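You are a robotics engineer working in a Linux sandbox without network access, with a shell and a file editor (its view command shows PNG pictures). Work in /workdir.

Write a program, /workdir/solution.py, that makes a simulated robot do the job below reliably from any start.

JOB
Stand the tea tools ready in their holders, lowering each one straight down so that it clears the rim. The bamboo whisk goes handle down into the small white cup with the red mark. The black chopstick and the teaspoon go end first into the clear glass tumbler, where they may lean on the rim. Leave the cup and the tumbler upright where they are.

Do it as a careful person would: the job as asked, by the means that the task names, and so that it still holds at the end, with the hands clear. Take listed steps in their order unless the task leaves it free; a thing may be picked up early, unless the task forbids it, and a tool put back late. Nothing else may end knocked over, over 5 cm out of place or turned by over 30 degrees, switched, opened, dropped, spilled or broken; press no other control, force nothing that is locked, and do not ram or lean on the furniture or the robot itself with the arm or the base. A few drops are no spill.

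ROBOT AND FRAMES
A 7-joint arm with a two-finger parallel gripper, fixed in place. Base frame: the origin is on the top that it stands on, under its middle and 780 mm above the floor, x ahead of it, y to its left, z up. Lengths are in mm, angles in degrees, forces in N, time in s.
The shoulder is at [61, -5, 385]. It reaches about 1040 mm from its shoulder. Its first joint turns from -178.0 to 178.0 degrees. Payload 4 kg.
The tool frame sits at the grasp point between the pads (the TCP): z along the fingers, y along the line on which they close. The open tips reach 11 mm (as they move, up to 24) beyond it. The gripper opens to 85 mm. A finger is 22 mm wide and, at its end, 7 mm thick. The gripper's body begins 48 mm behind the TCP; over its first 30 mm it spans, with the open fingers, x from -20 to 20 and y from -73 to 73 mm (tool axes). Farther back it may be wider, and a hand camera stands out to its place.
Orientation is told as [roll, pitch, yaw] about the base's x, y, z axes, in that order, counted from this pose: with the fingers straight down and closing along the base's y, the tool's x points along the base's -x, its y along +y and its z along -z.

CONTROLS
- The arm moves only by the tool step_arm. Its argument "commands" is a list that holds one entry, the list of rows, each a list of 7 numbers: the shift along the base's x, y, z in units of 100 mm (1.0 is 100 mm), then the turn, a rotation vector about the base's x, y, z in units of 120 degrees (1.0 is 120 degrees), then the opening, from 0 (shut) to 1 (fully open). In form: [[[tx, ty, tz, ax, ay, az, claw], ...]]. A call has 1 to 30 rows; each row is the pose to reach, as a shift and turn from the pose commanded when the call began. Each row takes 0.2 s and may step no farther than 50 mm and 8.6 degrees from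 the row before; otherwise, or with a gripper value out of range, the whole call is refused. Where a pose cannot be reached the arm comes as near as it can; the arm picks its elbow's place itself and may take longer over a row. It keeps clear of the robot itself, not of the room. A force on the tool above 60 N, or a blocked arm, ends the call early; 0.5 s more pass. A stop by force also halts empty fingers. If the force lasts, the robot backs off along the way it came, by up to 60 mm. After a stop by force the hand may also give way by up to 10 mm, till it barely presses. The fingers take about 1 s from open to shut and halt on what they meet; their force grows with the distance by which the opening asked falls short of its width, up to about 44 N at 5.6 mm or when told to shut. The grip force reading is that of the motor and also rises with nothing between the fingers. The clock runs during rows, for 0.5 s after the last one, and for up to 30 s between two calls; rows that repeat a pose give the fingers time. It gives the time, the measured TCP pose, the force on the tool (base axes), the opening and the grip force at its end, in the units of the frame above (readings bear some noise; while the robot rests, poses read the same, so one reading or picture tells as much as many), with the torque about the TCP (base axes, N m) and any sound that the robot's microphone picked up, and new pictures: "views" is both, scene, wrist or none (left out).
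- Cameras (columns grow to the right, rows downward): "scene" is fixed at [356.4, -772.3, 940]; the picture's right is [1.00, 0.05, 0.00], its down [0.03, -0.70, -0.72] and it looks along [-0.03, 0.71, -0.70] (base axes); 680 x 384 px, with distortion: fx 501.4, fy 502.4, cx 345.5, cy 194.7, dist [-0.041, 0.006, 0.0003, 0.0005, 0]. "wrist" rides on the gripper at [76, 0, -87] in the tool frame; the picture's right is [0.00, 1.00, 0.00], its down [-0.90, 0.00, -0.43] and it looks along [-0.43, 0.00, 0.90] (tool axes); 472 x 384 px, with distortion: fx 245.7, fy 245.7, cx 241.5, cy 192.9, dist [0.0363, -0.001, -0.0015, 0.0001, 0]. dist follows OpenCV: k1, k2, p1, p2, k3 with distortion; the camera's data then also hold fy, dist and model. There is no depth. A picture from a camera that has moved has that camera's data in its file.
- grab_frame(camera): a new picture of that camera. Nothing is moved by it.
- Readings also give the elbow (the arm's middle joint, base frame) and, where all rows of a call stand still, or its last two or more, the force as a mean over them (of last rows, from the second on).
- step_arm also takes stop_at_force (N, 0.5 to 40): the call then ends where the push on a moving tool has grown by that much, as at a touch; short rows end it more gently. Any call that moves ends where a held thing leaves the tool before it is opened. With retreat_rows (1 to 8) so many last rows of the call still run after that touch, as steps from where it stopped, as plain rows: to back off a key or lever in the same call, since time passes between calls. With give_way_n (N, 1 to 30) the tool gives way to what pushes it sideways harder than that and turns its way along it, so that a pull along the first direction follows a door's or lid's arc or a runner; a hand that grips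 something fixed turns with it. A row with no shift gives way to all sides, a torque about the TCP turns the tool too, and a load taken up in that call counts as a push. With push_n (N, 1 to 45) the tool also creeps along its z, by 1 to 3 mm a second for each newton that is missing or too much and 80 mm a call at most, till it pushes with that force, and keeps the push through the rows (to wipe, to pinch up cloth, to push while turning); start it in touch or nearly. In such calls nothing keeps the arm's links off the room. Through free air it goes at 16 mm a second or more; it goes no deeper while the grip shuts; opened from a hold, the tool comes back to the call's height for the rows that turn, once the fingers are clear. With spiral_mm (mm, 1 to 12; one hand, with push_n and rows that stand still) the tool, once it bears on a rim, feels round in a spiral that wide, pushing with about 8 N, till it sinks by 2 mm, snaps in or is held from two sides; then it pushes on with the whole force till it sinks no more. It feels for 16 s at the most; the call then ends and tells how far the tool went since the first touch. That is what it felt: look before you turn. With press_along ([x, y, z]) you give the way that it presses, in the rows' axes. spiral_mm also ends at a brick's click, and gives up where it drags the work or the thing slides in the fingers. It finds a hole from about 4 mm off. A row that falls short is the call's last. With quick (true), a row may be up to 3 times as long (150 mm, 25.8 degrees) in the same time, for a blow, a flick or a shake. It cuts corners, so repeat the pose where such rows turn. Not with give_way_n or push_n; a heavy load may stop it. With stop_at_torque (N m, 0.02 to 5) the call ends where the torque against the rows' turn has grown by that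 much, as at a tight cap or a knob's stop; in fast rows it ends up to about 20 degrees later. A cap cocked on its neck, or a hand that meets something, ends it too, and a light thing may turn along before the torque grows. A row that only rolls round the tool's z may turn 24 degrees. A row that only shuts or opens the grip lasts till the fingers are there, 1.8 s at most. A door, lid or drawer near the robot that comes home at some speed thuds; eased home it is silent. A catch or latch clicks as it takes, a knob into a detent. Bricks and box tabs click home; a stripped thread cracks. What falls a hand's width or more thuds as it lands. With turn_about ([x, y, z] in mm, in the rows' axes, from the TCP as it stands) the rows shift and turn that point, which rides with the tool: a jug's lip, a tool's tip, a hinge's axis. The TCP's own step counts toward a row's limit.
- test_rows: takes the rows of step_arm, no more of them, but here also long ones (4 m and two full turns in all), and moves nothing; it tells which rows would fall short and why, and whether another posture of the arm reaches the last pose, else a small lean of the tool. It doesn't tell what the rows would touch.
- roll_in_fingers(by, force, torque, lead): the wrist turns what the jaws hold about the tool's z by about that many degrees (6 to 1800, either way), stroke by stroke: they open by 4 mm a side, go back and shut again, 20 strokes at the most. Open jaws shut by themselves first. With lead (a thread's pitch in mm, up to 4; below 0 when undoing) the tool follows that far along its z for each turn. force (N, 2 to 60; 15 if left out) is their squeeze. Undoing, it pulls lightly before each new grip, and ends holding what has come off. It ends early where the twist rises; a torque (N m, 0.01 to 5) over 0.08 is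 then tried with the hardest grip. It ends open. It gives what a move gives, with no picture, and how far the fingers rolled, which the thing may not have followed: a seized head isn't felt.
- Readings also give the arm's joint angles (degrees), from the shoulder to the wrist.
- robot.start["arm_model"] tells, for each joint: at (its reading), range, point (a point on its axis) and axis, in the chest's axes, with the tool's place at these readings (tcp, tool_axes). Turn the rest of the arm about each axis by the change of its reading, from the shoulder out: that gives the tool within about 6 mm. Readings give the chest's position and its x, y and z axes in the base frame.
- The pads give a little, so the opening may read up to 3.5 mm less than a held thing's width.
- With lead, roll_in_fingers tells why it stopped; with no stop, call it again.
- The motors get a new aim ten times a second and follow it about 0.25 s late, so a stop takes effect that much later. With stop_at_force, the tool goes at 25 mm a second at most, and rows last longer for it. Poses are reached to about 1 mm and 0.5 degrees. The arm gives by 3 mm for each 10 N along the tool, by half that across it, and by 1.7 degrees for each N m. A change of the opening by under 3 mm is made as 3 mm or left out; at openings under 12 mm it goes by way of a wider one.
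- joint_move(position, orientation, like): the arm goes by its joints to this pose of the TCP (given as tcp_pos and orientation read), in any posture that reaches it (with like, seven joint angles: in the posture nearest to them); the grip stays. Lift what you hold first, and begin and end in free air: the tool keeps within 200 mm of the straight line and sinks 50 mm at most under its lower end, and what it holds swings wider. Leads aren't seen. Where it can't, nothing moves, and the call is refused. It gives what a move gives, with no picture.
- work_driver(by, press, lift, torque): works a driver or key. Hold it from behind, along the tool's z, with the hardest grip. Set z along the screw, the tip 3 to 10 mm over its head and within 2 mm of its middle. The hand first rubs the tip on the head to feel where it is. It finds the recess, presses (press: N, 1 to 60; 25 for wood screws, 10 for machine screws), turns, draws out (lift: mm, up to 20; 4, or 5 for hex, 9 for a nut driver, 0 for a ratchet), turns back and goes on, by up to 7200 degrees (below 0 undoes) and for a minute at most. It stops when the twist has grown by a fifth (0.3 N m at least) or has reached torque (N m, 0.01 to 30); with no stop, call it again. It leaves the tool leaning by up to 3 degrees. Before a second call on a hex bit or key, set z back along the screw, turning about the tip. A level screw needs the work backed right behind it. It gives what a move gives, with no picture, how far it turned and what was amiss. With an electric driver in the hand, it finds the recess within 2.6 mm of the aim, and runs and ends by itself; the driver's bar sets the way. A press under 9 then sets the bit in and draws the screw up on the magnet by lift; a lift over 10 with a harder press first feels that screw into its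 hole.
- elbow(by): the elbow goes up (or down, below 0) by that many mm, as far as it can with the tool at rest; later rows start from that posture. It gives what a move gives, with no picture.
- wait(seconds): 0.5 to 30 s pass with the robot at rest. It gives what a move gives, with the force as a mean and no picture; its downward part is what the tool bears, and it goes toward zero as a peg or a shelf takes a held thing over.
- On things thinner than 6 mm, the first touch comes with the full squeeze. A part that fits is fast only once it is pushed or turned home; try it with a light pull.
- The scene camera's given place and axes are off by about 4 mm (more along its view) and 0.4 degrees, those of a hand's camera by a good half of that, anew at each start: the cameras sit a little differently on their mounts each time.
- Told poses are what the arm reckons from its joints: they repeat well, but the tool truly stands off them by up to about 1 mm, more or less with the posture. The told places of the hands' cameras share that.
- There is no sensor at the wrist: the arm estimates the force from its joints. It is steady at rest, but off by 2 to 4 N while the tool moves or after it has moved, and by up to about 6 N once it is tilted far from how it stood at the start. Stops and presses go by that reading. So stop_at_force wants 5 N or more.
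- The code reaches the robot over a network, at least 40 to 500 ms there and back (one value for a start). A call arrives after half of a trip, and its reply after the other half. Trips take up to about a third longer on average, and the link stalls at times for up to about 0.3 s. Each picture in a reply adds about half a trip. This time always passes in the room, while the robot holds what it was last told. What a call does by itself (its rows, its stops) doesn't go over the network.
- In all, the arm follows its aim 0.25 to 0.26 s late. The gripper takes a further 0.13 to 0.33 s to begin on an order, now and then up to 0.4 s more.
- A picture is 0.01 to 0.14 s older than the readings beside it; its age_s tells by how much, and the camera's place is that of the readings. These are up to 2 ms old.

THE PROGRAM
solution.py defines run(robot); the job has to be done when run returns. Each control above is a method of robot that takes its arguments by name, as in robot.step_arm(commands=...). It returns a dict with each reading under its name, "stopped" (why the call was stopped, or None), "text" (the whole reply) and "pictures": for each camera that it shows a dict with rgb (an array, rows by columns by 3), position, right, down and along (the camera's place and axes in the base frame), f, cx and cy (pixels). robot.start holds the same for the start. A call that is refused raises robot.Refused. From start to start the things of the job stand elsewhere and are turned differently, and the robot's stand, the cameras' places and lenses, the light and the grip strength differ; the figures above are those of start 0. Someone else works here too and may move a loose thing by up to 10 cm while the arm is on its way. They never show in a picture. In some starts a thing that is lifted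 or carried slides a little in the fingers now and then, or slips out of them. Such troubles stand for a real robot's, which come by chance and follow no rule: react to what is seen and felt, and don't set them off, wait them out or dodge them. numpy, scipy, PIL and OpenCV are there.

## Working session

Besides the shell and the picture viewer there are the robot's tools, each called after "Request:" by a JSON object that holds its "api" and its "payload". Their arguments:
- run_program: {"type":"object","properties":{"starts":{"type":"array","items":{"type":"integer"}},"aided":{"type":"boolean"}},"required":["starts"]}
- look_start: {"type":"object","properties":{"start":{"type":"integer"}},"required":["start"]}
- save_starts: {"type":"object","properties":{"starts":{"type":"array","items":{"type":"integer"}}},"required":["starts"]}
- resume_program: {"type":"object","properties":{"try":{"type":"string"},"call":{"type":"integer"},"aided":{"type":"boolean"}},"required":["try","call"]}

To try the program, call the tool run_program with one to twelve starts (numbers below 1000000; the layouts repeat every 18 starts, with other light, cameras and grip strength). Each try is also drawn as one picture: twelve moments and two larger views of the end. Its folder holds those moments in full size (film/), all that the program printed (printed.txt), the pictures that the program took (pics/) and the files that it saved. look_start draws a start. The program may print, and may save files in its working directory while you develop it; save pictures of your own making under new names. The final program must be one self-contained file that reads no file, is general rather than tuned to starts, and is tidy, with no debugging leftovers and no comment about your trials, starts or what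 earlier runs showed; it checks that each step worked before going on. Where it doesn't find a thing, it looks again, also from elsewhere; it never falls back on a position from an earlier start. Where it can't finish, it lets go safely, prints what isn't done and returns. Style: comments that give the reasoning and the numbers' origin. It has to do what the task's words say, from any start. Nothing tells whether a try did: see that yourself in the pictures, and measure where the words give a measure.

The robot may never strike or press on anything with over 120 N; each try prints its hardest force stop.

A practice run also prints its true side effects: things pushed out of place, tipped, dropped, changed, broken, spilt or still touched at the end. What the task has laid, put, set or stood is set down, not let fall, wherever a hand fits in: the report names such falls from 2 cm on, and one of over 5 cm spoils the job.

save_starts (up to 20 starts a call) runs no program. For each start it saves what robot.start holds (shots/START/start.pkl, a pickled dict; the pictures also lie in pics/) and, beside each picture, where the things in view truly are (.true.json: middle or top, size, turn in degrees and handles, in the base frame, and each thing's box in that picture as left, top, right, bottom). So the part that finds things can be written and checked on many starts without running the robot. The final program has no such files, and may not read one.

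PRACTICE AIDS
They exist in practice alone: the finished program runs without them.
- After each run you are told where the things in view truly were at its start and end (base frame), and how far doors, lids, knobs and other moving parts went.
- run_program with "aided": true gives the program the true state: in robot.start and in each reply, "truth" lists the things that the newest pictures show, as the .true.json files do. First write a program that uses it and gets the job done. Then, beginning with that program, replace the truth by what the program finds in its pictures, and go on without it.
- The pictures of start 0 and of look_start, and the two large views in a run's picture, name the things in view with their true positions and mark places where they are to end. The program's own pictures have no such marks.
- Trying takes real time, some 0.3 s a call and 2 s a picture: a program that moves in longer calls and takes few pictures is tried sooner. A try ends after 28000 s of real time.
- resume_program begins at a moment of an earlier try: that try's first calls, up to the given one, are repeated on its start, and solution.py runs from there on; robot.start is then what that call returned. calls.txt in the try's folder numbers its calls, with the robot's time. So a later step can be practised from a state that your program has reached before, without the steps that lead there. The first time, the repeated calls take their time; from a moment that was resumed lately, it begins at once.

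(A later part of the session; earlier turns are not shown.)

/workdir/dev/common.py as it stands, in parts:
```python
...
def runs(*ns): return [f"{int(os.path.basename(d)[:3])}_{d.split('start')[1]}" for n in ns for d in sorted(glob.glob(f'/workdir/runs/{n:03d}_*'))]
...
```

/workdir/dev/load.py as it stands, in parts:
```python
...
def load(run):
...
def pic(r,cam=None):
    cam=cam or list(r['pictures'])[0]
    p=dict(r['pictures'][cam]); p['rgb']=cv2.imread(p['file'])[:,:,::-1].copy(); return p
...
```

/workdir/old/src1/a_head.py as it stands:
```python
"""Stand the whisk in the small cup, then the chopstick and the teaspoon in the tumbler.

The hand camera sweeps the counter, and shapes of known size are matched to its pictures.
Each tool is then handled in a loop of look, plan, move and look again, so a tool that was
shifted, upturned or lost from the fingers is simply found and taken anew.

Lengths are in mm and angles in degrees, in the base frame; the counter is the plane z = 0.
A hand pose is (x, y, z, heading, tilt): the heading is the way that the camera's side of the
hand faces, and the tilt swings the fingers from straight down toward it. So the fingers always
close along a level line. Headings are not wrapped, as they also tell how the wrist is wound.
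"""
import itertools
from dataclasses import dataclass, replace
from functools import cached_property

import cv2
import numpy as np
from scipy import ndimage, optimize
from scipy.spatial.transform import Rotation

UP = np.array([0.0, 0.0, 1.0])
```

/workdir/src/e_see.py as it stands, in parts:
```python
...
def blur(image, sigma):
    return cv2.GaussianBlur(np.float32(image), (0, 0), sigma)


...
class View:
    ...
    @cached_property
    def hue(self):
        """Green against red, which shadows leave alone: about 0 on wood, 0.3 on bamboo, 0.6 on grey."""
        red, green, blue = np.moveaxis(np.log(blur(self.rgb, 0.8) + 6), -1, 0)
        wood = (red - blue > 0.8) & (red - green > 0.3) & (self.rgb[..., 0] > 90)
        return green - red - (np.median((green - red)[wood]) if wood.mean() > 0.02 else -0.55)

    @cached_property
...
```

```bash
cd /workdir; cat src/g_look.py src/h_job.py; cat dev/build.sh dev/logtail.py dev/common.py
```

```text
# ---------------------------------------------------------------- looking around

CAMERA = np.array([76.0, 0.0, -87.0])  # the hand camera's place in the hand's axes
# How many there are of each vessel, the largest first, as a small rim is easily seen within a large thing.
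VESSELS = {"mixing bowl": 1, "cup stack": 1, "tea bowl": 2, "tumbler": 1, "dish": 2, "cup": 1}
# The score from which a close look counts as a find: about midway between a true fit and a chance one.
SURE = {"cup": 0.55, "tumbler": 0.55, "whisk": 0.2, "chopstick": 0.25, "teaspoon": 0.17}


def viewpoints(arm, blockers, target, eyes):
    """Poses to look at the target from, best first: in the open, and away from earlier eyes."""
    around, out, turn, tilt = np.array(list(itertools.product(
        range(0, 360, 30), (110, 190), range(-80, 81, 40), (0, 25)))).T
    eye = target * [1, 1, 0] + out[:, None] * level(around) + 360 * UP
    poses = np.c_[eye, arm.outward(eye) + turn, tilt, 0 * tilt]
    poses = shifted(poses, -axes(poses) @ CAMERA)
    # The picture's middle, above the fingers, lies from 0 to 32 degrees back and 22 aside.
    ahead, aside, depth = np.einsum("nij,ni->jn", axes(poses), target - eye)
    framed = (ahead < 0.02 * depth) & (ahead > -0.62 * depth) & (abs(aside) < 0.4 * depth)
    poses, eye, out = poses[framed], eye[framed], out[framed]
    sights = np.linspace(target, eye, 30)
    clear = np.min([np.full(len(eye), FAR)] + [thing.distance(sights).min(0) for thing in blockers], 0)
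    apart = np.min([np.full(len(eye), 180)] + [norm(eye - earlier) for earlier in eyes], 0)
    costs = (penalty(clear, 0, 45) + penalty(apart, 0, 180) + out / 40 + abs(poses - arm.pose)[:, 3:].sum(1) / 100
             + penalty(arm.crossings(poses)[2], LEAST_ROOM, GOOD_ROOM))
    return poses[np.argsort(costs)[:np.isfinite(costs).sum()]]


class Scene:
    """What is where, as far as the hand camera has shown."""

    def __init__(self, arm):
        self.arm = arm
        self.mount = np.zeros(6)
        self.grid = counter_grid((480, 0), 640, 2)  # all that the arm reaches ahead of it
        self.inland = np.zeros(self.grid.shape[:2])  # distance from the counter's edge
        self.sweep, self.obstacles, self.known = [], [], {}

    def things(self):
        return [*self.obstacles, *self.known.values()]

    def vessels(self, but=None):
        return [thing for thing in self.things() if thing.name in VESSELS and thing.name != but]

    def on_counter(self, points, margin=25):
        cells = np.moveaxis((points - self.grid[0, 0])[..., :2], -1, 0) / spacing(self.grid)
        return ndimage.map_coordinates(self.inland, cells, order=0) > margin

    def free_spots(self, things, near):
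        """Three spots near this point with room to lay the whisk down."""
        spots = counter_grid(near, 200, 20).reshape(-1, 3)
        room = np.min([thing.distance(spots + height * UP) for thing in things for height in (10, 50, 90)], 0)
        return spots[np.argsort(norm(spots - near) / 10 - room * self.on_counter(spots, 80))[:3]]

    def view(self):
        tcp, tool = self.arm.measured
        fingers = hand_balls(round(self.arm.reading["opening"]))
        fingers = fingers[fingers[:, 2] > -80]
        view = View(self.arm.robot.grab_frame(camera="wrist")["pictures"]["wrist"])
        view.remount(self.mount)
        return view.without(tcp + fingers[:, :3] @ tool.T, fingers[:, 3] + 3)

    def view_from(self, poses):
        """A list with the view from the first of these poses that the arm gets to, if any."""
        for pose in poses:
            with suppress(Setback):
                self.arm.raise_elbow()
                self.arm.travel(pose)
                return [self.view()]
        return []

    def look_at(self, target):
        views, blockers = [], [thing for thing in self.vessels() if thing.beside(target) > 0]
        for _ in range(3):
            views += self.view_from(viewpoints(self.arm, blockers, target, [view.eye for view in views])[:6])
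        return views

    def survey(self):
        """Sweep the counter, true up the camera, and note where all things most likely are.

        The way back is higher, to take in tall and far things, and the hand is turned about on it,
        which turns the camera's error about as well and so lays it open.
        """
        arm, self.sweep = self.arm, []
        side = 1 if arm.joints[6] > 0 else -1
        for sense, radius, height, count in ((side, 440, 330, 7), (-side, 520, 420, 6)):
            for azimuth in sense * np.linspace(62, -62, count):
                place = (arm.kinematics.shoulder + radius * level(azimuth))[:2]
                self.sweep += self.view_from([np.r_[place, height, azimuth + 90 * sense, 0, 0]])
        if not self.sweep:
            raise Setback("the arm does not get to look around")
        error = mount_error(self.sweep, self.grid)
        self.mount += error
        for view in self.sweep:
            view.remount(error)

        self.obstacles, self.known = [], {}
        for name, count in VESSELS.items():
            for score, thing in itertools.islice(rim_fits(self.sweep, name, self.grid, self.vessels()), count):
                if name in FLOORS:
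                    self.known[name] = thing
                elif score > 0.3:
                    self.obstacles.append(thing)
        counter = averaged(view.sample(np.float32(view.hue < 0.2), self.grid) for view in self.sweep) > 0.4
        for thing in self.vessels():
            counter |= thing.beside(self.grid) < 0
        counter = ndimage.binary_fill_holes(ndimage.binary_closing(counter, iterations=8))
        self.inland = ndimage.distance_transform_edt(counter) * spacing(self.grid)
        for name in HOLDERS:
            self.known[name] = self.fits(self.sweep, name, self.grid)[0][1]

    def fits(self, views, name, grid):
        """(score, thing) for the places over this grid where the views may show it, best first."""
        if name in VESSELS:
            return list(itertools.islice(rim_fits(views, name, grid, self.vessels(but=name)), 4))
        allowed = self.on_counter(grid, 0) & np.all([thing.beside(grid) > -10 for thing in self.vessels()], 0)
        if name == "teaspoon":  # the chopstick would pass for its handle
            along = np.arange(0, self.known["chopstick"].length, 2)
            views = [view.without(self.known["chopstick"].at(along), np.full(len(along), 3.5)) for view in views]
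        fits = list(best_fits(views, name, *places_in_holder(name, self.known[HOLDERS[name]]), [], free=True))
        for places in places_on_counter(views, name, grid, allowed):
            fits += best_fits(views, name, *places, self.vessels(), free=False)
        return sorted(fits, key=lambda fit: -fit[0])

    def guesses(self, name):
        """Where to look for a thing: where it should be, and then wherever a new sweep suggests."""
        yield self.known[name]
        self.survey()
        for _, thing in self.fits(self.sweep, name, self.grid)[:4]:
            yield thing

    def locate(self, name):
        """Find the thing as it is now, in close views from three sides."""
        for guess in self.guesses(name):
            for _ in range(2):  # a thing that shows off to one side gets a look of its own
                target = np.minimum(guess.middle, [np.inf, np.inf, 70])
                score, guess = self.fits(self.look_at(target), name, counter_grid(target, 200, 2))[0]
                LOG("look", name, score, guess)
                if score < SURE[name]:
                    break
                if norm((guess.middle - target)[:2]) < 70:
                    self.known[name] = guess
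                    return guess
        raise Setback(f"the {name} is nowhere to be seen")


# ---------------------------------------------------------------- the job

ATTEMPTS = 8  # moves for one tool; an upturned whisk alone may need three


def stands(tool, holder):
    """Whether the tool is in its holder: the whisk upright on its handle, a stick on either end."""
    low = tool.foot if tool.axis[2] > 0 else tool.at(tool.length)
    poised = tool.plumb and tool.axis[2] > 0 if tool.name == "whisk" else abs(tool.axis[2]) > 0.6
    return poised and holder.beside(low) < 5


def touch_down(arm, hand):
    """Lower the hand straight down to about this pose, and tell whether it touched within 10 of it."""
    if not arm.move(raised(hand, 10), speed=25, feel=7):
        # A stop takes effect 0.25 s late, so at this speed it presses about 3 N harder than asked.
        if not arm.move(raised(hand, -9), speed=4, feel=5):
            return False
    if arm.pose[2] > hand[2] + 15:
        raise Setback("something is in the way down")
    LOG("touch", arm.pose[2] - hand[2])
    arm.move(raised(arm.pose, 0.5), speed=10)
    return True


def take(arm, scene, grasp, start):
    """Come down on the tool and grip it. On the way, see that it is still there, and true up the aim."""
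    tool, planned = grasp.placed(start), grasp.hand(start)
    spot = norm(grasp.thing.at(grasp.along) - tool.foot)
    arm.travel(planned)
    arm.grip(grasp.spread)
    hand = planned
    for height in (100, 45):
        arm.move(raised(hand, height), speed=120)
        score, seen = refined([scene.view()], tool, free=False)
        shift = seen.at(spot) - tool.at(spot)
        if tool.name != "whisk":
            shift -= (shift @ seen.axis) * seen.axis  # a stick's ends may be out of view
        LOG("close", height, score, shift, seen.axis @ tool.axis)
        if score < 0.7 * SURE[tool.name] or norm(shift) > 7 or seen.axis @ tool.axis < 0.99:
            raise Setback("it is no longer where it was")
        hand = shifted(planned, shift)
    if tool.name == "whisk":
        if arm.move(hand, speed=25, feel=7):
            raise Setback("something is in the way down")
        arm.grip(grasp.width - 5)  # 10 to 15 N on the springy crown
    else:
        touch_down(arm, hand)
        arm.grip(0)
    LOG("grip", grasp.width)
    if not arm.holding or arm.reading["opening"] > grasp.width + 6:
        raise Setback("the fingers did not get a good hold of it")


def deliver(arm, plan):
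    """Bring the held tool over its place, lower it straight down till it stands, and lean it."""
    grasp = plan.grasp
    arm.move(raised(arm.pose, 30), speed=60)
    arm.move(*grasp.hand(plan.route[1:]), speed=120)
    LOG("above")
    if not arm.holding:
        raise Setback("it slipped out")
    if not touch_down(arm, grasp.hand(plan.down)) and grasp.thing.name != "whisk":
        raise Setback("the tumbler's floor is not there")
    if grasp.thing.name != "whisk":
        height = arm.pose[2] - grasp.hand(plan.down)[2] + 1.5
        arm.move(*grasp.hand(subdivide(raised(way(plan.down, plan.down, plan.final), height), 10, 4)), speed=60)
    LOG("placed")


def put_back(arm):
    """Take what is held back along the way it came, and set it down there."""
    first, *passed = arm.trail
    with suppress(Setback):
        arm.move(*[pose for pose in passed[::-1] if norm(pose[:3] - first[:3]) > 25], raised(first, 25), speed=100)
    with suppress(Setback):
        touch_down(arm, raised(arm.pose, first[2] - arm.pose[2]))


def let_go(arm, grasp):
    """Open the fingers, no wider than there is room for, and get the hand clear."""
    arm.grip(grasp.spread)
    LOG("open")
    with suppress(Setback):
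        arm.move(*grasp.leaving(arm.pose)[1:], speed=100)
    arm.move(overhead(arm.pose), speed=100)
    arm.grip(OPEN)  # wide open, the fingers hide least of the picture


def transfer(arm, scene, tool, holder):
    """One move of the tool: into its holder or, if it lies badly for that, to where it can be gripped anew."""
    arm.raise_elbow()
    plan = Planner(arm, scene, tool, holder).plan()
    LOG("plan", plan)
    try:
        take(arm, scene, plan.grasp, plan.route[0])
        try:
            deliver(arm, plan)
        except Setback:
            if arm.holding:
                put_back(arm)
            scene.known[tool.name] = replace(tool, foot=tool.foot + (arm.pose[:3] - tool.middle) * [1, 1, 0])
            raise
        scene.known[tool.name] = plan.grasp.placed(plan.final)
    finally:
        let_go(arm, plan.grasp)


def stand(arm, scene, name):
    """Work on one tool till a look shows it in its holder. Tell how many moves that took, or None."""
    for moves in range(ATTEMPTS + 1):
        try:
            tool = scene.locate(name)
            if stands(tool, scene.known[HOLDERS[name]]):
                return moves
            if moves < ATTEMPTS:
                transfer(arm, scene, tool, scene.locate(HOLDERS[name]))
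        except Setback as setback:
            print(f"{name}: {setback}")
    return None


def run(robot):
    arm = Arm(robot)
    scene = Scene(arm)
    scene.survey()
    moves = {name: stand(arm, scene, name) for name in HOLDERS}
    # Work on a later tool may have upset an earlier one.
    moves.update({name: stand(arm, scene, name) for name in HOLDERS if moves[name] is not None})
    for name, holder in HOLDERS.items():
        print(f"NOT DONE: the {name} is not in the {holder}." if moves[name] is None else f"The {name} is in the {holder}.")
cd /workdir
if [ "$1" = final ]; then cat src/[a-z]_*.py | grep -v '^ *LOG(' > solution.py; else cat src/[a-z]_*.py dev/logtail.py > solution.py; fi
python3 -m py_compile solution.py && wc -l solution.py


import pickle, time
class Logger:
    def __init__(s,robot): s.robot=robot; s.start=robot.start; s.Refused=robot.Refused; s.log=[dict(robot.start,call='start',tag='start')]; s.tag='survey'; s.state=robot.start; s.events=[]
    def __getattr__(s,name):
        def f(**kw):
            r=getattr(s.robot,name)(**kw)
            if not isinstance(r,dict): return r
            if 'tcp_pos' in r: s.state=r
            if name=='test_rows': return r
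            e={k:v for k,v in s.state.items() if k not in('pictures','truth')}; e.update(r); e.update(call=name,tag=s.tag,kw=kw)
            e['pictures']={c:{k:v for k,v in p.items() if k!='rgb'} for c,p in r.get('pictures',{}).items()}
            s.log.append(e)
            return r
        return f
    def save(s):
        s.log[0]['pictures']={c:{k:v for k,v in p.items() if k!='rgb'} for c,p in s.start['pictures'].items()}
        s.log[0]['events']=s.events
        pickle.dump(s.log,open('log.pkl','wb'))
def _fmt(a):
    if isinstance(a,Thing): return f"<{a.name[:5]} {a.middle[0]:.0f},{a.middle[1]:.0f},{a.middle[2]:.0f} t{np.degrees(np.arccos(np.clip(a.axis[2],-1,1))):.0f} h{bearing(-a.axis):.0f}>"
    if isinstance(a,Plan): g=a.grasp; return f"cost {a.cost:.1f} flip {int(g.thing.flipped)} along {g.along} hand {np.round(g.hand(a.route[0])[3:])} to {np.round(g.hand(a.down))} final {np.round(a.final[4:])}"
    if isinstance(a,np.ndarray): return str(a.round(1))
    if isinstance(a,(float,np.floating)): return f"{a:.2f}"
    return str(a)
def _plain(t): return (t.name,t.foot,t.axis)
def LOG(*a):
    r=_robot.state
    print(len(_robot.log)-1,f"t{r['time']:.0f}",*map(_fmt,a),*([f"| w {r['opening']} F {r['contact_force'][2]}"] if a[0] in('touch','grip','above','placed','open') else []),file=_notes,flush=True)
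    if _scene: _robot.events.append(dict(i=len(_robot.log)-1,args=[_plain(x) if isinstance(x,Thing) else _fmt(x) if isinstance(x,Plan) else x for x in a],mount=_scene[0].mount.copy(),known={k:_plain(t) for k,t in _scene[0].known.items()},obstacles=[_plain(t) for t in _scene[0].obstacles]))
_scene=[]; _survey=Scene.survey; _sb=Setback.__init__
def survey(self):
    _scene[:]=[self]; _robot.tag='survey'; _survey(self); _robot.tag=''
    LOG('survey',len(self.sweep),self.mount,*self.known.values(),[t.name[:3] for t in self.obstacles])
Scene.survey=survey
def sb(self,why): _sb(self,why); LOG('SETBACK',why[:60])
Setback.__init__=sb
_run=run
def run(robot):
    global _robot,_notes
    _robot=Logger(robot); _notes=open('notes.txt','w')
    try: _run(_robot)
    finally: _robot.save()
import sys,time,glob,os; sys.path.insert(0,'/workdir/dev')
from load import *
from mont import mont
exec(''.join(open(f).read() for f in sorted(glob.glob('/workdir/src/[a-h]_*.py'))))
NAMES={'bamboo whisk':'whisk','teaspoon':'teaspoon','chopstick':'chopstick','small cup':'cup','sake cup':'cup','tumbler':'tumbler','plastic cup':'cup stack','steel mixing bowl':'mixing bowl','tea bowl':'tea bowl','small dish':'dish'}
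def view_of(r,cam='wrist'):
    R=Rotation.from_euler('xyz',r['orientation'],degrees=True).as_matrix()*[-1,1,-1]
    b=hand_balls(round(r['opening'])); b=b[b[:,2]>-80]
    return View(pic(r,cam)).without(r['tcp_pos']+b[:,:3]@R.T,b[:,3]+3)
def groups(L):
    out=[]
    for r in L[1:]:
        if 'wrist' not in r['pictures']: continue
        if out and out[-1][0]==r['tag'] and (r['tag']=='survey' or len(out[-1][1])<3): out[-1][1].append(r)
        else: out.append((r['tag'],[r]))
    return out
def truth(r,name):
    for t in r['truth']:
        if NAMES.get(t['name'])==name and ('centre' in t or name in('cup','tumbler')): return t
def fixed(L):
    d={}
    for r in L:
        for n in('cup','tumbler','cup stack','mixing bowl'):
            t=truth(r,n) if 'truth' in r else None
            if t and n not in d: d[n]=[np.r_[t.get('centre',t.get('top'))[:2],0]]; yaw=t['yaw'] if n=='cup stack' else locals().get('yaw')
    R=Rotation.from_euler('z',yaw+135,degrees=True); k=d['cup stack'][0]
    for n,l in (('mixing bowl',[(578,-266)]),('dish',[(633,-33),(698,-96)]),('tea bowl',[(685,69),(787,-3)])): d[n]=[k+R.apply([x-574,y-175,0]) for x,y in l]
    return d
def runs(*ns): return [f"{int(os.path.basename(d)[:3])}_{d.split('start')[1]}" for n in ns for d in sorted(glob.glob(f'/workdir/runs/{n:03d}_*'))]
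class Dummy: pass
def scene_at(ev):
    sc=Scene(None); sc.inland+=100; sc.known={k:Thing(*t) for k,t in ev['known'].items()}; sc.obstacles=[Thing(*t) for t in ev['obstacles']]; return sc
def views_at(L,ev,n=3):
    prev=max([e['i'] for e in L[0]['events'] if e['i']<ev['i'] and e['args'][0] in('look','survey','close')]+[0])
    rs=[r for r in L[prev+1:ev['i']+1] if 'wrist' in r['pictures']][-n:]; V=[view_of(r) for r in rs]
    for v in V: v.remount(ev['mount'])
    return rs,V
def fmt(a): return f"<{a.middle[0]:.0f},{a.middle[1]:.0f},{a.middle[2]:.0f} t{np.degrees(np.arccos(np.clip(a.axis[2],-1,1))):.0f} h{bearing(-a.axis):.0f}>"
```

```bash
cd /workdir; cat dev/looks.py dev/crops.py dev/load.py dev/plantest.py dev/replay.py dev/mont.py; cat runs/010_start56/notes.txt | head -60
```

```text
"""collect all close looks with truth; evaluate in-holder and on-counter scores"""
from crops import *
def cases(ns):
  for run in runs(*ns):
    L=load(run)
    if 'events' in L[0]:
        k=0
        for ev in L[0]['events']:
            if ev['args'][0]=='look':
                rs,V=views_at(L,ev); k+=1
                if V and k<14: yield run,L,rs,V,scene_at(ev),ev['args'][1]
    else:
        G=groups(L); F=fixed(L)
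        e=mount_error([view_of(r) for tag,rs in G for r in rs if tag.split()[0] in('survey','look')][:16],counter_grid((480,0),540,2))
        for tag,rs in G:
            if tag.split()[0] in('look','check') and 'stack' not in tag:
                V=[view_of(r) for r in rs]
                for v in V: v.remount(e)
                yield run,L,rs,V,scene_at(dict(known={n:(n,F[n][0],UP) for n in FLOORS},obstacles=[(n,p,UP) for n in F if n not in FLOORS for p in F[n]])),tag.split()[1]
def last_truth(L,i,n):
    for r in L[i::-1]:
        if r['pictures'] and 'truth' in r and truth(r,n): return truth(r,n)
if __name__=='__main__':
  R={}
  for run,L,rs,V,sc,what in cases([*map(int,sys.argv[2:])]):
    for n in sys.argv[1].split(','):
        if what not in(n,HOLDERS[n]) and not(n=='teaspoon' and what=='chopstick'): continue
        t=last_truth(L,rs[-1]['i'],n); c=np.array(t['centre'],float); h=sc.known[HOLDERS[n]]
        inside=h.beside(c)<25 and c[2]>45; ctr=c if what==n else h.foot
        if what=='chopstick' and n!=what and last_truth(L,rs[-1]['i'],what)['centre'][2]<45: continue
        if n=='teaspoon': sc.known['chopstick']=sc.fits(V,'chopstick',counter_grid(ctr,200,2))[0][1]
        fits=sc.fits(V,n,counter_grid(ctr,200,2)); isin=lambda f:h.beside(f.middle)<25 and f.middle[2]>40 and (n!='whisk' or abs(f.foot[2]-5)<1)
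        good=lambda f:norm(f.middle-c)<14 and(n!='whisk' or abs(np.degrees(np.arccos(np.clip(f.axis[2],-1,1)))-t['tilt'])<12)
        key=f"{run}:{rs[-1]['i']}"
        add=lambda k,l:R.setdefault((n,k),[]).append((round(max(l+[0]),2),key))
        if inside: add('in true',[s for s,f in fits if good(f)]); add('in wrongpose/true',[s/max([s for s,f in fits if good(f)]+[.01]) for s,f in fits if isin(f) and not good(f)])
        else:
            add('in false',[s for s,f in fits if isin(f)])
            if what==n: add('on true',[s for s,f in fits if good(f)])
        add('on false',[s for s,f in fits if not isin(f) and norm((f.middle-c)[:2])>40])
  for k,l in R.items():
    l=sorted(l,reverse=not k[1].endswith(' true')); print(k,len(l),'median',l[len(l)//2][0],*[f"{a}({b})" for a,b in l[:5]])
from common import *
def crop(im,v,c,half=75,out=120):
    p=v.pixels(np.array(c,float)); s=v.picture['f']/((c-v.eye)@v.axes[:,2])*half*2/out
    M=np.array([[s,0,p[0]-s*out/2],[0,s,p[1]-s*out/2]])
    return cv2.warpAffine(im,M,(out,out),flags=cv2.WARP_INVERSE_MAP|cv2.INTER_CUBIC)
def g2(im): return np.repeat(np.clip(im*255,0,255).astype(np.uint8)[...,None],3,2)
if __name__=='__main__':
  rows=[]
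  for run in runs(7):
    L=load(run); G=groups(L); 
    t=[truth(r,'whisk') for r in [L[0]]+G[0][1] if truth(r,'whisk')][-1]; c=np.array(t['centre'],float)
    V=sorted([view_of(r) for r in G[0][1]],key=lambda v:-v.sample(v.hue,c[None,None])[1][0,0]+norm(v.eye-c)/5000)[:3]
    rows.append(np.hstack([crop(im,v,c) for v in V for im in (v.picture['rgb'][:,:,::-1],g2(v.hue+.2),g2(v.cues[...,2]),g2(v.cues[...,3]))]))
  cv2.imwrite('v.png',np.vstack(rows))
def draw(v,tool,im=None,col=(0,255,0),k=1):
    im=v.picture['rgb'][:,:,::-1].copy() if im is None else im
    s=np.linspace(0,tool.length,24); c=tool.at(s); side=unit(np.cross(tool.axis,c-v.eye))
    for sg in(1,-1): cv2.polylines(im,[np.int32(((v.pixels(c+sg*side*tool.radius(s)[:,None])+.5)*k-.5)*8)],False,col,1,cv2.LINE_AA,3)
    if tool.name not in RESTING:
      a=unit(np.cross(tool.axis,[.3,.5,.1])); b=np.cross(tool.axis,a); t=np.linspace(0,6.283,30)[:,None]
      for s in ((0,tool.length) if tool.name!='whisk' else (0,50,tool.length)):
        cv2.polylines(im,[np.int32(((v.pixels(tool.at(s)+tool.radius(s)*(a*np.cos(t)+b*np.sin(t)))+.5)*k-.5)*8)],False,col,1,cv2.LINE_AA,3)
    return im
import pickle,glob,cv2,sys,os,numpy as np
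def rundir(run):
    run=str(run)
    if '_' in run:
        a,b=run.split('_'); return f'/workdir/runs/{int(a):03d}_start{b}'
    return glob.glob(f'/workdir/runs/{int(run):03d}_*')[0]
def load(run):
    d=rundir(run)
    L=pickle.load(open(d+'/log.pkl','rb'))
    for cam in('wrist','scene'):
        fs=sorted(glob.glob(f'{d}/pics/*_{cam}.png'),key=lambda f:int(os.path.basename(f).split('_')[0]))
        es=[r for r in L if cam in r['pictures']]
        assert len(fs)>=len(es),(d,len(fs),len(es))
        for r,f in zip(es,fs[len(fs)-len(es):]): r['pictures'][cam]['file']=f
    for i,r in enumerate(L): r['i']=i
    return L
def pic(r,cam=None):
    cam=cam or list(r['pictures'])[0]
    p=dict(r['pictures'][cam]); p['rgb']=cv2.imread(p['file'])[:,:,::-1].copy(); return p
if __name__=='__main__':
    from mont import mont
    ims=[]
    for a in sys.argv[3:]:
        run,idx=a.split(':'); L=load(run)
        for i in idx.split(','):
            for r in ([L[int(i)]] if i.isdigit() else [r for r in L if r['pictures'] and r['tag'].startswith(i.replace('_',' '))]):
                im=pic(r)['rgb'][:,:,::-1].copy(); cv2.putText(im,f"{run}:{r['i']} {r['tag']}",(3,12),0,.4,(0,255,0)); ims.append(im if im.shape[1]<500 else cv2.resize(im,None,fx=472/680,fy=472/680))
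    mont(ims,int(sys.argv[1]),'/workdir/dev/v.png',float(sys.argv[2]))
import json,sys
exec(''.join(open(f).read() for f in('src/a_head.py','src/b_things.py','src/c_arm.py','src/d_plan.py','dev/stub.py')))
LAY=pickle.load(open('dev/layouts.pkl','rb'))
def scene_of(s):
    sc=Scene(); sc.take({'truth':list(LAY[s].values())})
    sc.known.setdefault('cup stack',Thing('cup stack',np.array([574.,175,0]),UP)); k=sc.known['cup stack'].foot; R=Rotation.from_euler('z',-45 if s==4 else 0,degrees=True)
    for key in [k_ for k_ in sc.known if isinstance(k_,tuple)]: del sc.known[key]
    for i,(n,x,y) in enumerate((('mixing bowl',578,-266),('dish',633,-33),('dish',698,-96),('tea bowl',685,69),('tea bowl',787,-3))):
        sc.known[n if i==0 else (n,i)]=Thing(n,k+R.apply([x-574,y-175,0]),UP)
    sc.known.setdefault('tumbler',Thing('tumbler',np.r_[370,-93,0.],UP))
    return sc
class Fake: pass
def goto(arm,*poses):
    q,room=arm.kinematics.follow(arm.joints,way(arm.pose,*poses)[None]); arm.reading=dict(arm.reading); arm.reading['joint angles']=q[0]; arm.pose=poses[-1]; return room[0]
def home(arm,p):
    az=arm.outward(p); q=np.array([az,25,0,100,0,55,0.]); tcp,tool,_,_=arm.kinematics.forward(q[None])
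    arm.reading=dict(arm.reading); arm.reading['joint angles']=q; arm.pose=np.r_[tcp[0],az,0,0]
    r=np.clip(norm((p-arm.kinematics.shoulder)[:2]),280,620)
    return goto(arm,np.r_[(arm.kinematics.shoulder+r*level(az))[:2],270,az,0,0])
def test(s,sc,order=(('whisk','cup'),('chopstick','tumbler'),('teaspoon','tumbler')),quiet=False):
    r=Fake(); r.start=pickle.load(open(f'shots/0/start.pkl','rb')); arm=Arm(r); out=[]
    for name,holder in order:
        tool=sc.known[name]; room=home(arm,tool.middle); t0=time.time()
        pl=Planner(arm,sc,tool,sc.known[holder])
        try: p=pl.plan()
        except Setback as e: print(s,name,e,len(list(pl.picks())),time.time()-t0); out.append(np.inf); del sc.known[name]; continue
        t1=time.time()-t0; g=p.grasp; st=p.route[0]; out.append(p.cost)
        hand=g.hand(st); r1=goto(arm,*arm.crossings(hand[None])[0][0],hand)
        r2=goto(arm,*g.hand(way(*p.route,p.down,p.final))); hb=hand_balls(g.spread); fin=g.placed(p.final); up=fin.axis*np.sign(fin.axis[2])
        if not quiet or p.cost>quiet: print(f"{s:2d} {name:9s} flip {int(g.thing.flipped)} along {g.along:3.0f} pick {np.round(hand[3:]).astype(int)} gap {gaps(hb,column(hand,150),pl.things):.0f} room {r1:.0f} | cost {p.cost:.1f} h {p.down[3]:.0f} off {norm(p.down[:2]-pl.holder.foot[:2]):.0f} toolgap {gaps(g.balls,column(p.down,80),pl.others):.0f} lean {np.degrees(np.arccos(up[2])):.0f}>{bearing(up):.0f} top {p.route[:,2].max():.0f} gap {gaps(hb,g.hand(p.route[2:]),pl.things):.0f},{gaps(hb,g.hand(p.down)[None],pl.things):.0f},{gaps(hb,g.leaving(g.hand(p.final)),pl.things):.0f} room {r2:.0f} t {t1:.1f}")
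        sc.known[name]=fin
        if name=='chopstick':
            d=level(bearing(up)); h=pl.holder; f=h.at(14)-30*d; th=Thing(name,f,unit(h.at(92)+34*d-f),g.thing.flipped); sc.known[name]=th.other_way() if th.flipped else th
    return out
if __name__=='__main__':
  for s in map(int,sys.argv[1:]): test(s,scene_of(s))
import sys; from load import *
run,a,b=sys.argv[1],int(sys.argv[2]),int(sys.argv[3]); names=sys.argv[4].split(',')
L=load(run)
calls=[(r['i'],r['call'],r['kw']) for r in L[a+1:b+1] if r['call']!='grab_frame']
open('/workdir/solution.py','w').write(f'''CALLS={calls!r}
def run(robot):
    for i,c,kw in CALLS:
        if c=='step_arm': kw=dict(kw,views='both')
        r=getattr(robot,c)(**kw)
        print(i,r['tcp_pos'],r['opening'],(r['stopped'] or '')[:30],[(x['name'][:5],x.get('centre'),x.get('yaw'),x.get('tilt')) for x in r.get('truth',[]) if any(n in x['name'] for n in {names!r}) and 'centre' in x])
''')
t=L[a]['time']
for l in open(rundir(run)+'/calls.txt'):
    if f'{t:.1f}' in l or f' {t:.0f} s' in l: print(l.strip()[:100])
import sys,cv2,numpy as np
def mont(ims,cols,out,scale=1):
    ims=[cv2.resize(i,None,fx=scale,fy=scale,interpolation=cv2.INTER_CUBIC if scale>1 else cv2.INTER_AREA) for i in ims]
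    ims=[i if i.ndim==3 else cv2.cvtColor(i,cv2.COLOR_GRAY2BGR) for i in ims]
    h=max(i.shape[0] for i in ims);w=max(i.shape[1] for i in ims)
    rows=(len(ims)+cols-1)//cols
    M=np.zeros((rows*h,cols*w,3),np.uint8)
    for k,i in enumerate(ims): M[k//cols*h:k//cols*h+i.shape[0],k%cols*w:k%cols*w+i.shape[1]]=i
    cv2.imwrite(out,M)
if __name__=='__main__':
    ims=[]
    for f in sys.argv[3:]:
        i=cv2.imread(f); cv2.putText(i,f.split('/')[-1][:-4],(3,12),0,.4,(0,255,0)); ims.append(i)
    mont(ims,int(sys.argv[1]),'/workdir/dev/v.png',float(sys.argv[2]))
33 t43 survey 13 [-0.7 -0.2  2.5 -0.   0.1 -0. ] <tumbl 374,-126,46 t0 h-180> <cup 834,116,22 t0 h-180> <whisk 513,68,54 t0 h-180> <chops 342,-27,3 t90 h-135> <teasp 373,5,6 t90 h-137> ['mix', 'cup', 'tea', 'tea', 'dis', 'dis']
40 t71 look whisk 0.38 <whisk 513,67,54 t0 h-180>
48 t82 look cup 1.04 <cup 836,116,22 t0 h-180>
48 t82 plan cost 3.2 flip 0 along 95 hand [ 0. 20.  0.] to [834. 116. 105.   0.  20.   0.] final [0. 0.]
52 t89 close 100 0.52 [0.2 0.2 0. ] 1.00
54 t90 close 45 0.44 [-0.6 -0.6  0. ] 1.00
56 t95 grip 58.00 | w 56.8 F 1.5
59 t103 above | w 56.8 F 0.1
61 t111 touch 0.70 | w 56.8 F 0.7
62 t112 placed | w 56.8 F 0.9
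63 t114 open | w 74.8 F 0.2
73 t127 look whisk 0.22 <whisk 828,113,30 t12 h128>
79 t137 look chopstick 0.46 <chops 343,-27,3 t90 h-135>
87 t147 look tumbler 0.88 <tumbl 372,-126,46 t0 h-180>
87 t147 plan cost 8.7 flip 0 along 172 hand [-135.   20.    0.] to [ 364. -157.  192. -105.  -70.    0.] final [-9. 34.]
92 t160 close 100 0.47 [-0.3  0.3 -0. ] 1.00
94 t161 close 45 0.54 [-0.  0. -0.] 1.00
96 t167 touch -0.01 | w 21.6 F 0.7
98 t170 grip 6.29 | w 6.0 F 0.2
100 t176 above | w 6.4 F 0.8
103 t186 SETBACK the tumbler's floor is not there
110 t211 touch -0.20 | w 6.0 F 0.1
112 t214 open | w 22.0 F -0.6
122 t229 look chopstick 0.54 <chops 344,-27,3 t90 h-135>
129 t241 look tumbler 0.91 <tumbl 392,-126,46 t0 h-180>
130 t242 plan cost 9.4 flip 0 along 172 hand [-135.   30.    0.] to [ 376. -154.  197. -120.  -60.    0.] final [-17.  32.]
136 t258 close 100 0.39 [ 0. -0. -0.] 1.00
138 t259 close 45 0.50 [ 0.2 -0.2 -0. ] 1.00
140 t265 touch 0.02 | w 21.6 F 0.3
142 t268 grip 6.29 | w 6.0 F 0.2
144 t274 above | w 6.0 F 0.3
146 t282 touch 0.96 | w 6.0 F 1.6
148 t286 placed | w 6.0 F 0.8
149 t288 open | w 22.0 F 1.0
160 t306 look chopstick 0.60 <chops 350,-126,105 t39 h-0>
168 t316 look teaspoon 0.30 <teasp 459,-29,6 t90 h170>
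174 t324 look teaspoon 0.27 <teasp 458,-29,6 t90 h170>
183 t335 look tumbler 0.76 <tumbl 392,-126,46 t0 h-180>
184 t336 plan cost 11.3 flip 0 along 104 hand [-10. -20.   0.] to [ 393. -123.  123. -105.   70.    0.] final [0. 0.]
188 t344 close 100 0.26 [-0.1 -0.7  0. ] 1.00
190 t346 close 45 0.21 [-0.3 -2.9 -0. ] 1.00
192 t352 touch -0.01 | w 24.0 F 0.1
194 t355 grip 7.86 | w 8.8 F -0.3
197 t365 above | w 8.8 F -0.6
199 t372 touch 1.71 | w 8.8 F 0.3
201 t374 placed | w 8.8 F -0.9
202 t376 open | w 24.4 F -0.6
212 t391 look teaspoon 0.11 <teasp 351,-127,104 t37 h-5>
245 t436 survey 13 [-0.7  0.1  2.4  0.   0.1 -0. ] <tumbl 394,-126,46 t0 h-180> <cup 836,116,22 t0 h-180> <whisk 721,27,54 t0 h-180> <chops 350,-126,105 t38 h-0> <teasp 363,-127,90 t36 h-4> ['mix', 'cup', 'tea', 'tea', 'dis', 'dis']
253 t467 look teaspoon 0.07 <teasp 368,-130,76 t23 h-26>
260 t478 look teaspoon 0.07 <teasp 69,-532,6 t90 h-134>
266 t489 look teaspoon 0.08 <teasp 371,-127,77 t148 h-180>
272 t498 look teaspoon 0.10 <teasp 365,-126,88 t150 h-178>
272 t498 SETBACK the teaspoon is nowhere to be seen
278 t505 look teaspoon 0.11 <teasp 364,-126,90 t148 h-179>
311 t551 survey 13 [-0.9  0.1  2.3  0.   0.1 -0. ] <tumbl 394,-126,46 t0 h-180> <cup 838,114,22 t0 h-180> <whisk 817,113,60 t13 h44> <chops 349,-126,106 t38 h0> <teasp 85,-642,6 t90 h-145> ['mix', 'cup', 'tea', 'tea', 'dis', 'dis']
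321 t591 look teaspoon 0.04 <teasp 254,-563,6 t90 h133>
330 t607 look teaspoon 0.14 <teasp 355,-125,100 t140 h175>
339 t621 look teaspoon 0.03 <teasp 103,-631,6 t90 h-141>
350 t640 look teaspoon 0.09 <teasp 377,-126,67 t144 h-173>
```

```bash
cd /workdir; export OMP_NUM_THREADS=1 OPENBLAS_NUM_THREADS=1; time python3 dev/plantest.py $(seq 0 17) 2>&1 | cut -c1-170
```

```text
 0 whisk     flip 0 along  95 pick [0 0 0] gap 25 room 39 | cost 2.9 h -30 off 0 toolgap 47 lean 0>-0 top 69 gap 25,25,25 room 39 t 0.5
 0 chopstick flip 0 along 136 pick [-135   30    0] gap 23 room 18 | cost 4.1 h -90 off 0 toolgap 72 lean 35>150 top 136 gap 25,25,25 room 16 t 2.1
 0 teaspoon  flip 0 along 104 pick [ 45 -20   0] gap 16 room 32 | cost 11.0 h 60 off 17 toolgap 10 lean 10>60 top 116 gap 25,20,12 room 20 t 2.4
 1 whisk     flip 0 along  95 pick [0 0 0] gap 25 room 39 | cost 2.9 h -30 off 0 toolgap 47 lean 0>-0 top 69 gap 24,25,25 room 31 t 0.5
 1 chopstick flip 0 along 136 pick [-135   20    0] gap 25 room 15 | cost 2.8 h -135 off 9 toolgap 72 lean 35>150 top 136 gap 25,25,24 room 15 t 3.8
 1 teaspoon  flip 0 along 104 pick [-37  10   0] gap 25 room 15 | cost 13.4 h -120 off 17 toolgap 10 lean 0>-0 top 136 gap 25,15,15 room 15 t 3.1
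 2 whisk     flip 0 along  95 pick [ 0 20  0] gap 25 room 20 | cost 2.4 h 15 off 0 toolgap 45 lean 0>0 top 89 gap 18,25,25 room 20 t 0.4
 2 chopstick flip 0 along 124 pick [-135   20    0] gap 22 room 14 | cost 4.7 h -120 off 9 toolgap 72 lean 35>150 top 136 gap 25,25,13 room 12 t 3.0
 2 teaspoon  flip 0 along  92 pick [170  30   0] gap 25 room 19 | cost 10.0 h 60 off 17 toolgap 10 lean 0>0 top 136 gap 25,16,16 room 14 t 3.3
 3 whisk     flip 0 along  95 pick [ 0 10  0] gap 25 room 26 | cost 2.2 h 0 off 0 toolgap 47 lean 0>0 top 89 gap 25,25,25 room 26 t 0.5
 3 chopstick flip 0 along 136 pick [-130   30    0] gap 25 room 17 | cost 3.6 h -120 off 9 toolgap 72 lean 35>150 top 116 gap 25,25,25 room 18 t 4.7
 3 teaspoon  flip 1 along  80 pick [-58  40   0] gap 25 room 14 | cost 14.9 h -135 off 17 toolgap 10 lean 0>-0 top 116 gap 25,12,12 room 14 t 1.5
 4 whisk     flip 0 along  95 pick [-40   0   0] gap 24 room 33 | cost 2.7 h -45 off 0 toolgap 47 lean 0>-0 top 89 gap 22,25,25 room 26 t 0.5
 4 chopstick flip 0 along 148 pick [78 30  0] gap 25 room 12 | cost 7.2 h 30 off 9 toolgap 72 lean 35>120 top 136 gap 25,25,25 room 12 t 2.4
 4 teaspoon  flip 0 along  92 pick [-180   30    0] gap 19 room 30 | cost 8.9 h -150 off 17 toolgap 10 lean 0>-0 top 136 gap 25,16,16 room 27 t 2.3
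 5 whisk     flip 0 along  95 pick [ 0 10  0] gap 21 room 24 | cost 2.9 h 0 off 0 toolgap 47 lean 0>0 top 89 gap 20,25,25 room 24 t 0.4
 5 chopstick flip 0 along 160 pick [-135   30    0] gap 19 room 15 | cost 4.1 h -120 off 9 toolgap 72 lean 35>150 top 116 gap 25,25,25 room 15 t 2.1
 5 teaspoon  flip 0 along  92 pick [135 -30  10] gap 8 room 6 | cost 29.8 h 60 off 17 toolgap 10 lean 0>0 top 136 gap 25,16,16 room 6 t 1.6
 6 whisk     flip 0 along  95 pick [ 0 10  0] gap 25 room 22 | cost 1.5 h 0 off 0 toolgap 47 lean 0>0 top 89 gap 25,25,25 room 22 t 0.4
 6 chopstick flip 0 along 148 pick [-142   30    0] gap 25 room 14 | cost 4.6 h -120 off 0 toolgap 72 lean 35>150 top 136 gap 25,25,25 room 15 t 2.5
 6 teaspoon  flip 0 along 104 pick [-42  10   0] gap 19 room 8 | cost 18.1 h -120 off 17 toolgap 10 lean 0>-0 top 136 gap 25,15,15 room 8 t 2.5
 7 whisk     flip 0 along  95 pick [-20  20   0] gap 22 room 27 | cost 8.7 h -60 off 0 toolgap 31 lean 0>-0 top 234 gap 19,19,19 room 18 t 0.9
 7 chopstick flip 0 along 136 pick [-135   30    0] gap 25 room 18 | cost 3.1 h -120 off 9 toolgap 72 lean 35>150 top 136 gap 25,25,25 room 16 t 3.0
 7 teaspoon  flip 0 along 104 pick [ 45 -20   0] gap 16 room 32 | cost 11.0 h 60 off 17 toolgap 10 lean 10>60 top 116 gap 25,20,12 room 25 t 2.2
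 8 whisk     flip 0 along  95 pick [ 0 20  0] gap 20 room 19 | cost 5.5 h 0 off 0 toolgap 47 lean 0>0 top 169 gap 25,25,25 room 19 t 0.8
 8 chopstick flip 1 along 136 pick [-142   30    0] gap 25 room 13 | cost 6.5 h -120 off 9 toolgap 72 lean 35>150 top 136 gap 25,25,25 room 14 t 2.6
 8 teaspoon  flip 0 along  92 pick [-135   30    0] gap 19 room 31 | cost 8.2 h -120 off 17 toolgap 9 lean 0>-0 top 116 gap 25,16,16 room 24 t 2.1
 9 whisk     flip 0 along  95 pick [-100  -20    0] gap 24 room 31 | cost 4.7 h -90 off 0 toolgap 47 lean 0>-0 top 89 gap 25,25,25 room 27 t 0.9
 9 chopstick flip 0 along 136 pick [-135   20    0] gap 25 room 15 | cost 3.0 h -120 off 9 toolgap 71 lean 35>150 top 136 gap 25,25,24 room 15 t 4.3
 9 teaspoon  flip 0 along 104 pick [-122   10    0] gap 25 room 44 | cost 12.3 h -120 off 17 toolgap 10 lean 0>-0 top 136 gap 25,15,15 room 26 t 1.9
10 whisk     flip 0 along  95 pick [0 0 0] gap 20 room 38 | cost 3.0 h 0 off 0 toolgap 38 lean 0>0 top 89 gap 19,18,18 room 38 t 0.4
10 chopstick flip 0 along 136 pick [-131   20    0] gap 25 room 15 | cost 3.7 h -105 off 9 toolgap 71 lean 35>150 top 136 gap 25,25,24 room 15 t 2.9
10 teaspoon  flip 0 along 104 pick [44 10  0] gap 21 room 31 | cost 13.4 h -135 off 17 toolgap 7 lean 0>-0 top 116 gap 25,15,15 room 23 t 1.8
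11 whisk     flip 0 along  95 pick [ 0 10  0] gap 25 room 20 | cost 2.8 h 15 off 0 toolgap 47 lean 0>0 top 89 gap 18,25,25 room 20 t 0.5
11 chopstick flip 1 along 136 pick [-125   20    0] gap 25 room 13 | cost 6.6 h -135 off 0 toolgap 71 lean 35>150 top 136 gap 25,25,24 room 13 t 3.8
11 teaspoon  flip 0 along 104 pick [ 63 -20   0] gap 14 room 41 | cost 9.8 h 60 off 17 toolgap 9 lean 10>60 top 116 gap 25,20,12 room 26 t 2.2
12 whisk     flip 0 along  95 pick [0 0 0] gap 25 room 41 | cost 2.0 h 0 off 0 toolgap 43 lean 0>0 top 89 gap 23,23,23 room 38 t 0.5
12 chopstick flip 0 along 160 pick [-132   30    0] gap 18 room 13 | cost 6.1 h -105 off 9 toolgap 72 lean 35>180 top 136 gap 25,25,25 room 16 t 1.4
12 teaspoon  flip 0 along  92 pick [-122   40    0] gap 12 room 32 | cost 10.2 h -90 off 17 toolgap 10 lean 0>-0 top 136 gap 25,16,16 room 28 t 1.6
13 whisk     flip 0 along  95 pick [20 40 17] gap 25 room 41 | cost 15.2 h -45 off 0 toolgap 30 lean 0>-0 top 169 gap 15,17,17 room 14 t 0.5
13 chopstick flip 1 along 124 pick [135  30   0] gap 23 room 26 | cost 5.9 h 105 off 9 toolgap 72 lean 35>180 top 136 gap 25,25,17 room 29 t 2.8
13 teaspoon  flip 1 along  80 pick [-25  40  -5] gap 18 room 37 | cost 16.7 h 105 off 17 toolgap 9 lean 0>0 top 116 gap 25,12,12 room 26 t 2.5
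14 whisk     flip 0 along  95 pick [-80   0   0] gap 19 room 38 | cost 3.7 h -15 off 0 toolgap 46 lean 0>-0 top 89 gap 25,25,25 room 34 t 0.8
14 chopstick flip 0 along 136 pick [-135   20    0] gap 25 room 15 | cost 2.9 h -120 off 9 toolgap 71 lean 35>150 top 136 gap 25,25,24 room 15 t 4.3
14 teaspoon  flip 0 along  92 pick [-66  30   0] gap 25 room 22 | cost 6.7 h -120 off 17 toolgap 10 lean 0>-0 top 116 gap 25,16,16 room 22 t 2.9
15 whisk     flip 0 along  95 pick [0 0 0] gap 25 room 26 | cost 2.0 h 0 off 0 toolgap 46 lean 0>0 top 89 gap 25,25,25 room 26 t 0.5
15 chopstick flip 0 along 136 pick [-135   20    0] gap 25 room 15 | cost 3.6 h -105 off 9 toolgap 72 lean 35>150 top 136 gap 25,25,24 room 12 t 1.8
15 teaspoon  flip 0 along  92 pick [-135   30    0] gap 19 room 31 | cost 8.8 h -120 off 17 toolgap 10 lean 0>-0 top 116 gap 25,16,16 room 18 t 2.2
16 whisk     flip 0 along  95 pick [ 0 20  0] gap 18 room 19 | cost 8.3 h -15 off 0 toolgap 47 lean 0>-0 top 234 gap 21,21,21 room 19 t 0.8
16 chopstick flip 0 along 124 pick [-135   20    0] gap 20 room 14 | cost 4.8 h -120 off 9 toolgap 72 lean 35>150 top 136 gap 25,25,13 room 12 t 2.3
16 teaspoon  flip 0 along 104 pick [-24  10   0] gap 25 room 12 | cost 14.1 h -120 off 17 toolgap 10 lean 0>-0 top 136 gap 25,15,15 room 12 t 2.5
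17 whisk     flip 0 along  95 pick [ 0 10  0] gap 25 room 29 | cost 4.1 h 0 off 0 toolgap 47 lean 0>0 top 89 gap 20,25,25 room 29 t 0.8
17 chopstick flip 0 along 136 pick [-135   30    0] gap 25 room 18 | cost 3.1 h -105 off 9 toolgap 72 lean 35>150 top 136 gap 25,25,25 room 17 t 2.4
17 teaspoon  flip 0 along 104 pick [ 45 -20   0] gap 16 room 32 | cost 11.0 h 60 off 17 toolgap 10 lean 10>60 top 116 gap 25,20,12 room 22 t 2.1
real	1m45.867s
user	1m39.192s
sys	0m6.650s
```

```bash
cd /workdir; export OMP_NUM_THREADS=1 OPENBLAS_NUM_THREADS=1; cat > /tmp/e1.py <<'EOF'
import sys; sys.path.insert(0,'dev'); from sub import sub
sub('e_see.py','''    def hue(self):
        """Green against red, which shadows leave alone: about 0 on wood, 0.3 on bamboo, 0.6 on grey."""
        red, green, blue = np.moveaxis(np.log(blur(self.rgb, 0.8) + 6), -1, 0)
        wood = (red - blue > 0.8) & (red - green > 0.3) & (self.rgb[..., 0] > 90)
        return green - red - (np.median((green - red)[wood]) if wood.mean() > 0.02 else -0.55)
''','''    def tints(self):
        """Green and blue against red, which shadows leave alone.

        They are about (0, 0) on the counter's wood, (0.2, 0.1) on bamboo and (0.45, 0.5) on grey or white.
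        """
        red, green, blue = np.moveaxis(np.log(blur(self.rgb, 0.8) + 6), -1, 0)
        wood = (red - blue > 0.8) & (red - green > 0.3) & (self.rgb[..., 0] > 90)
        return [tint - (np.median(tint[wood]) if wood.mean() > 0.02 else usual)
                for tint, usual in ((green - red, -0.55), (blue - red, -1.0))]

    @property
    def hue(self):
        return self.tints[0]
''')
EOF
python3 /tmp/e1.py; cd dev; cat > t10.py <<'EOF'
from common import *
for run in runs(7,9,10):
    L=load(run); out=[]
    rs=[r for r in L[1:] if 'wrist' in r['pictures']][:40:4]
    for r in rs:
        rgb=np.float32(pic(r,'wrist')['rgb']); red, green, blue = np.moveaxis(np.log(blur(rgb, 0.8) + 6), -1, 0)
        wood = (red - blue > 0.8) & (red - green > 0.3) & (rgb[..., 0] > 90)
        out.append((wood.mean(),np.median((green-red)[wood]),np.median((blue-red)[wood]),np.median(rgb[...,0][wood])))
    out=np.array(out); print(run,out.min(0).round(2),out.max(0).round(2))
EOF
python3 t10.py
```

```text
7_20 [  0.27  -0.48  -1.17 178.  ] [  0.51  -0.42  -1.13 201.  ]
7_21 [  0.28  -0.47  -1.22 179.  ] [  0.63  -0.43  -1.17 232.  ]
7_22 [ 1.00e-02 -4.90e-01 -1.20e+00  1.98e+02] [  0.49  -0.43  -1.13 238.  ]
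7_26 [  0.27  -0.49  -1.19 165.  ] [  0.51  -0.43  -1.13 198.  ]
7_31 [  0.24  -0.43  -1.14 195.  ] [  0.54  -0.39  -1.04 246.  ]
7_32 [ 8.00e-02 -4.40e-01 -1.14e+00  1.81e+02] [  0.48  -0.39  -1.   232.  ]
7_33 [ 1.00e-01 -4.80e-01 -1.18e+00  1.84e+02] [  0.48  -0.44  -1.13 213.  ]
7_35 [  0.29  -0.44  -1.16 211.  ] [  0.57  -0.4   -1.05 246.  ]
9_37 [ 8.00e-02 -5.50e-01 -1.25e+00  1.79e+02] [  0.54  -0.46  -1.19 212.  ]
9_39 [ 3.00e-02 -5.50e-01 -1.21e+00  1.34e+02] [  0.54  -0.45  -1.   222.  ]
9_41 [ 8.00e-02 -5.30e-01 -1.15e+00  1.52e+02] [  0.59  -0.4   -1.01 235.  ]
9_43 [  0.2   -0.54  -1.24 170.  ] [  0.57  -0.45  -1.07 222.  ]
9_46 [ 4.00e-02 -5.00e-01 -1.18e+00  1.78e+02] [  0.52  -0.43  -0.95 238.  ]
9_49 [ 8.00e-02 -4.70e-01 -1.14e+00  1.73e+02] [  0.63  -0.35  -0.95 243.  ]
10_54 [  0.23  -0.47  -1.14 181.  ] [  0.6   -0.4   -1.07 240.  ]
10_56 [ 1.00e-02 -4.60e-01 -1.16e+00  1.39e+02] [  0.56  -0.38  -1.02 234.  ]
10_59 [ 1.00e-02 -4.80e-01 -1.11e+00  1.47e+02] [  0.5   -0.38  -0.97 245.  ]
```

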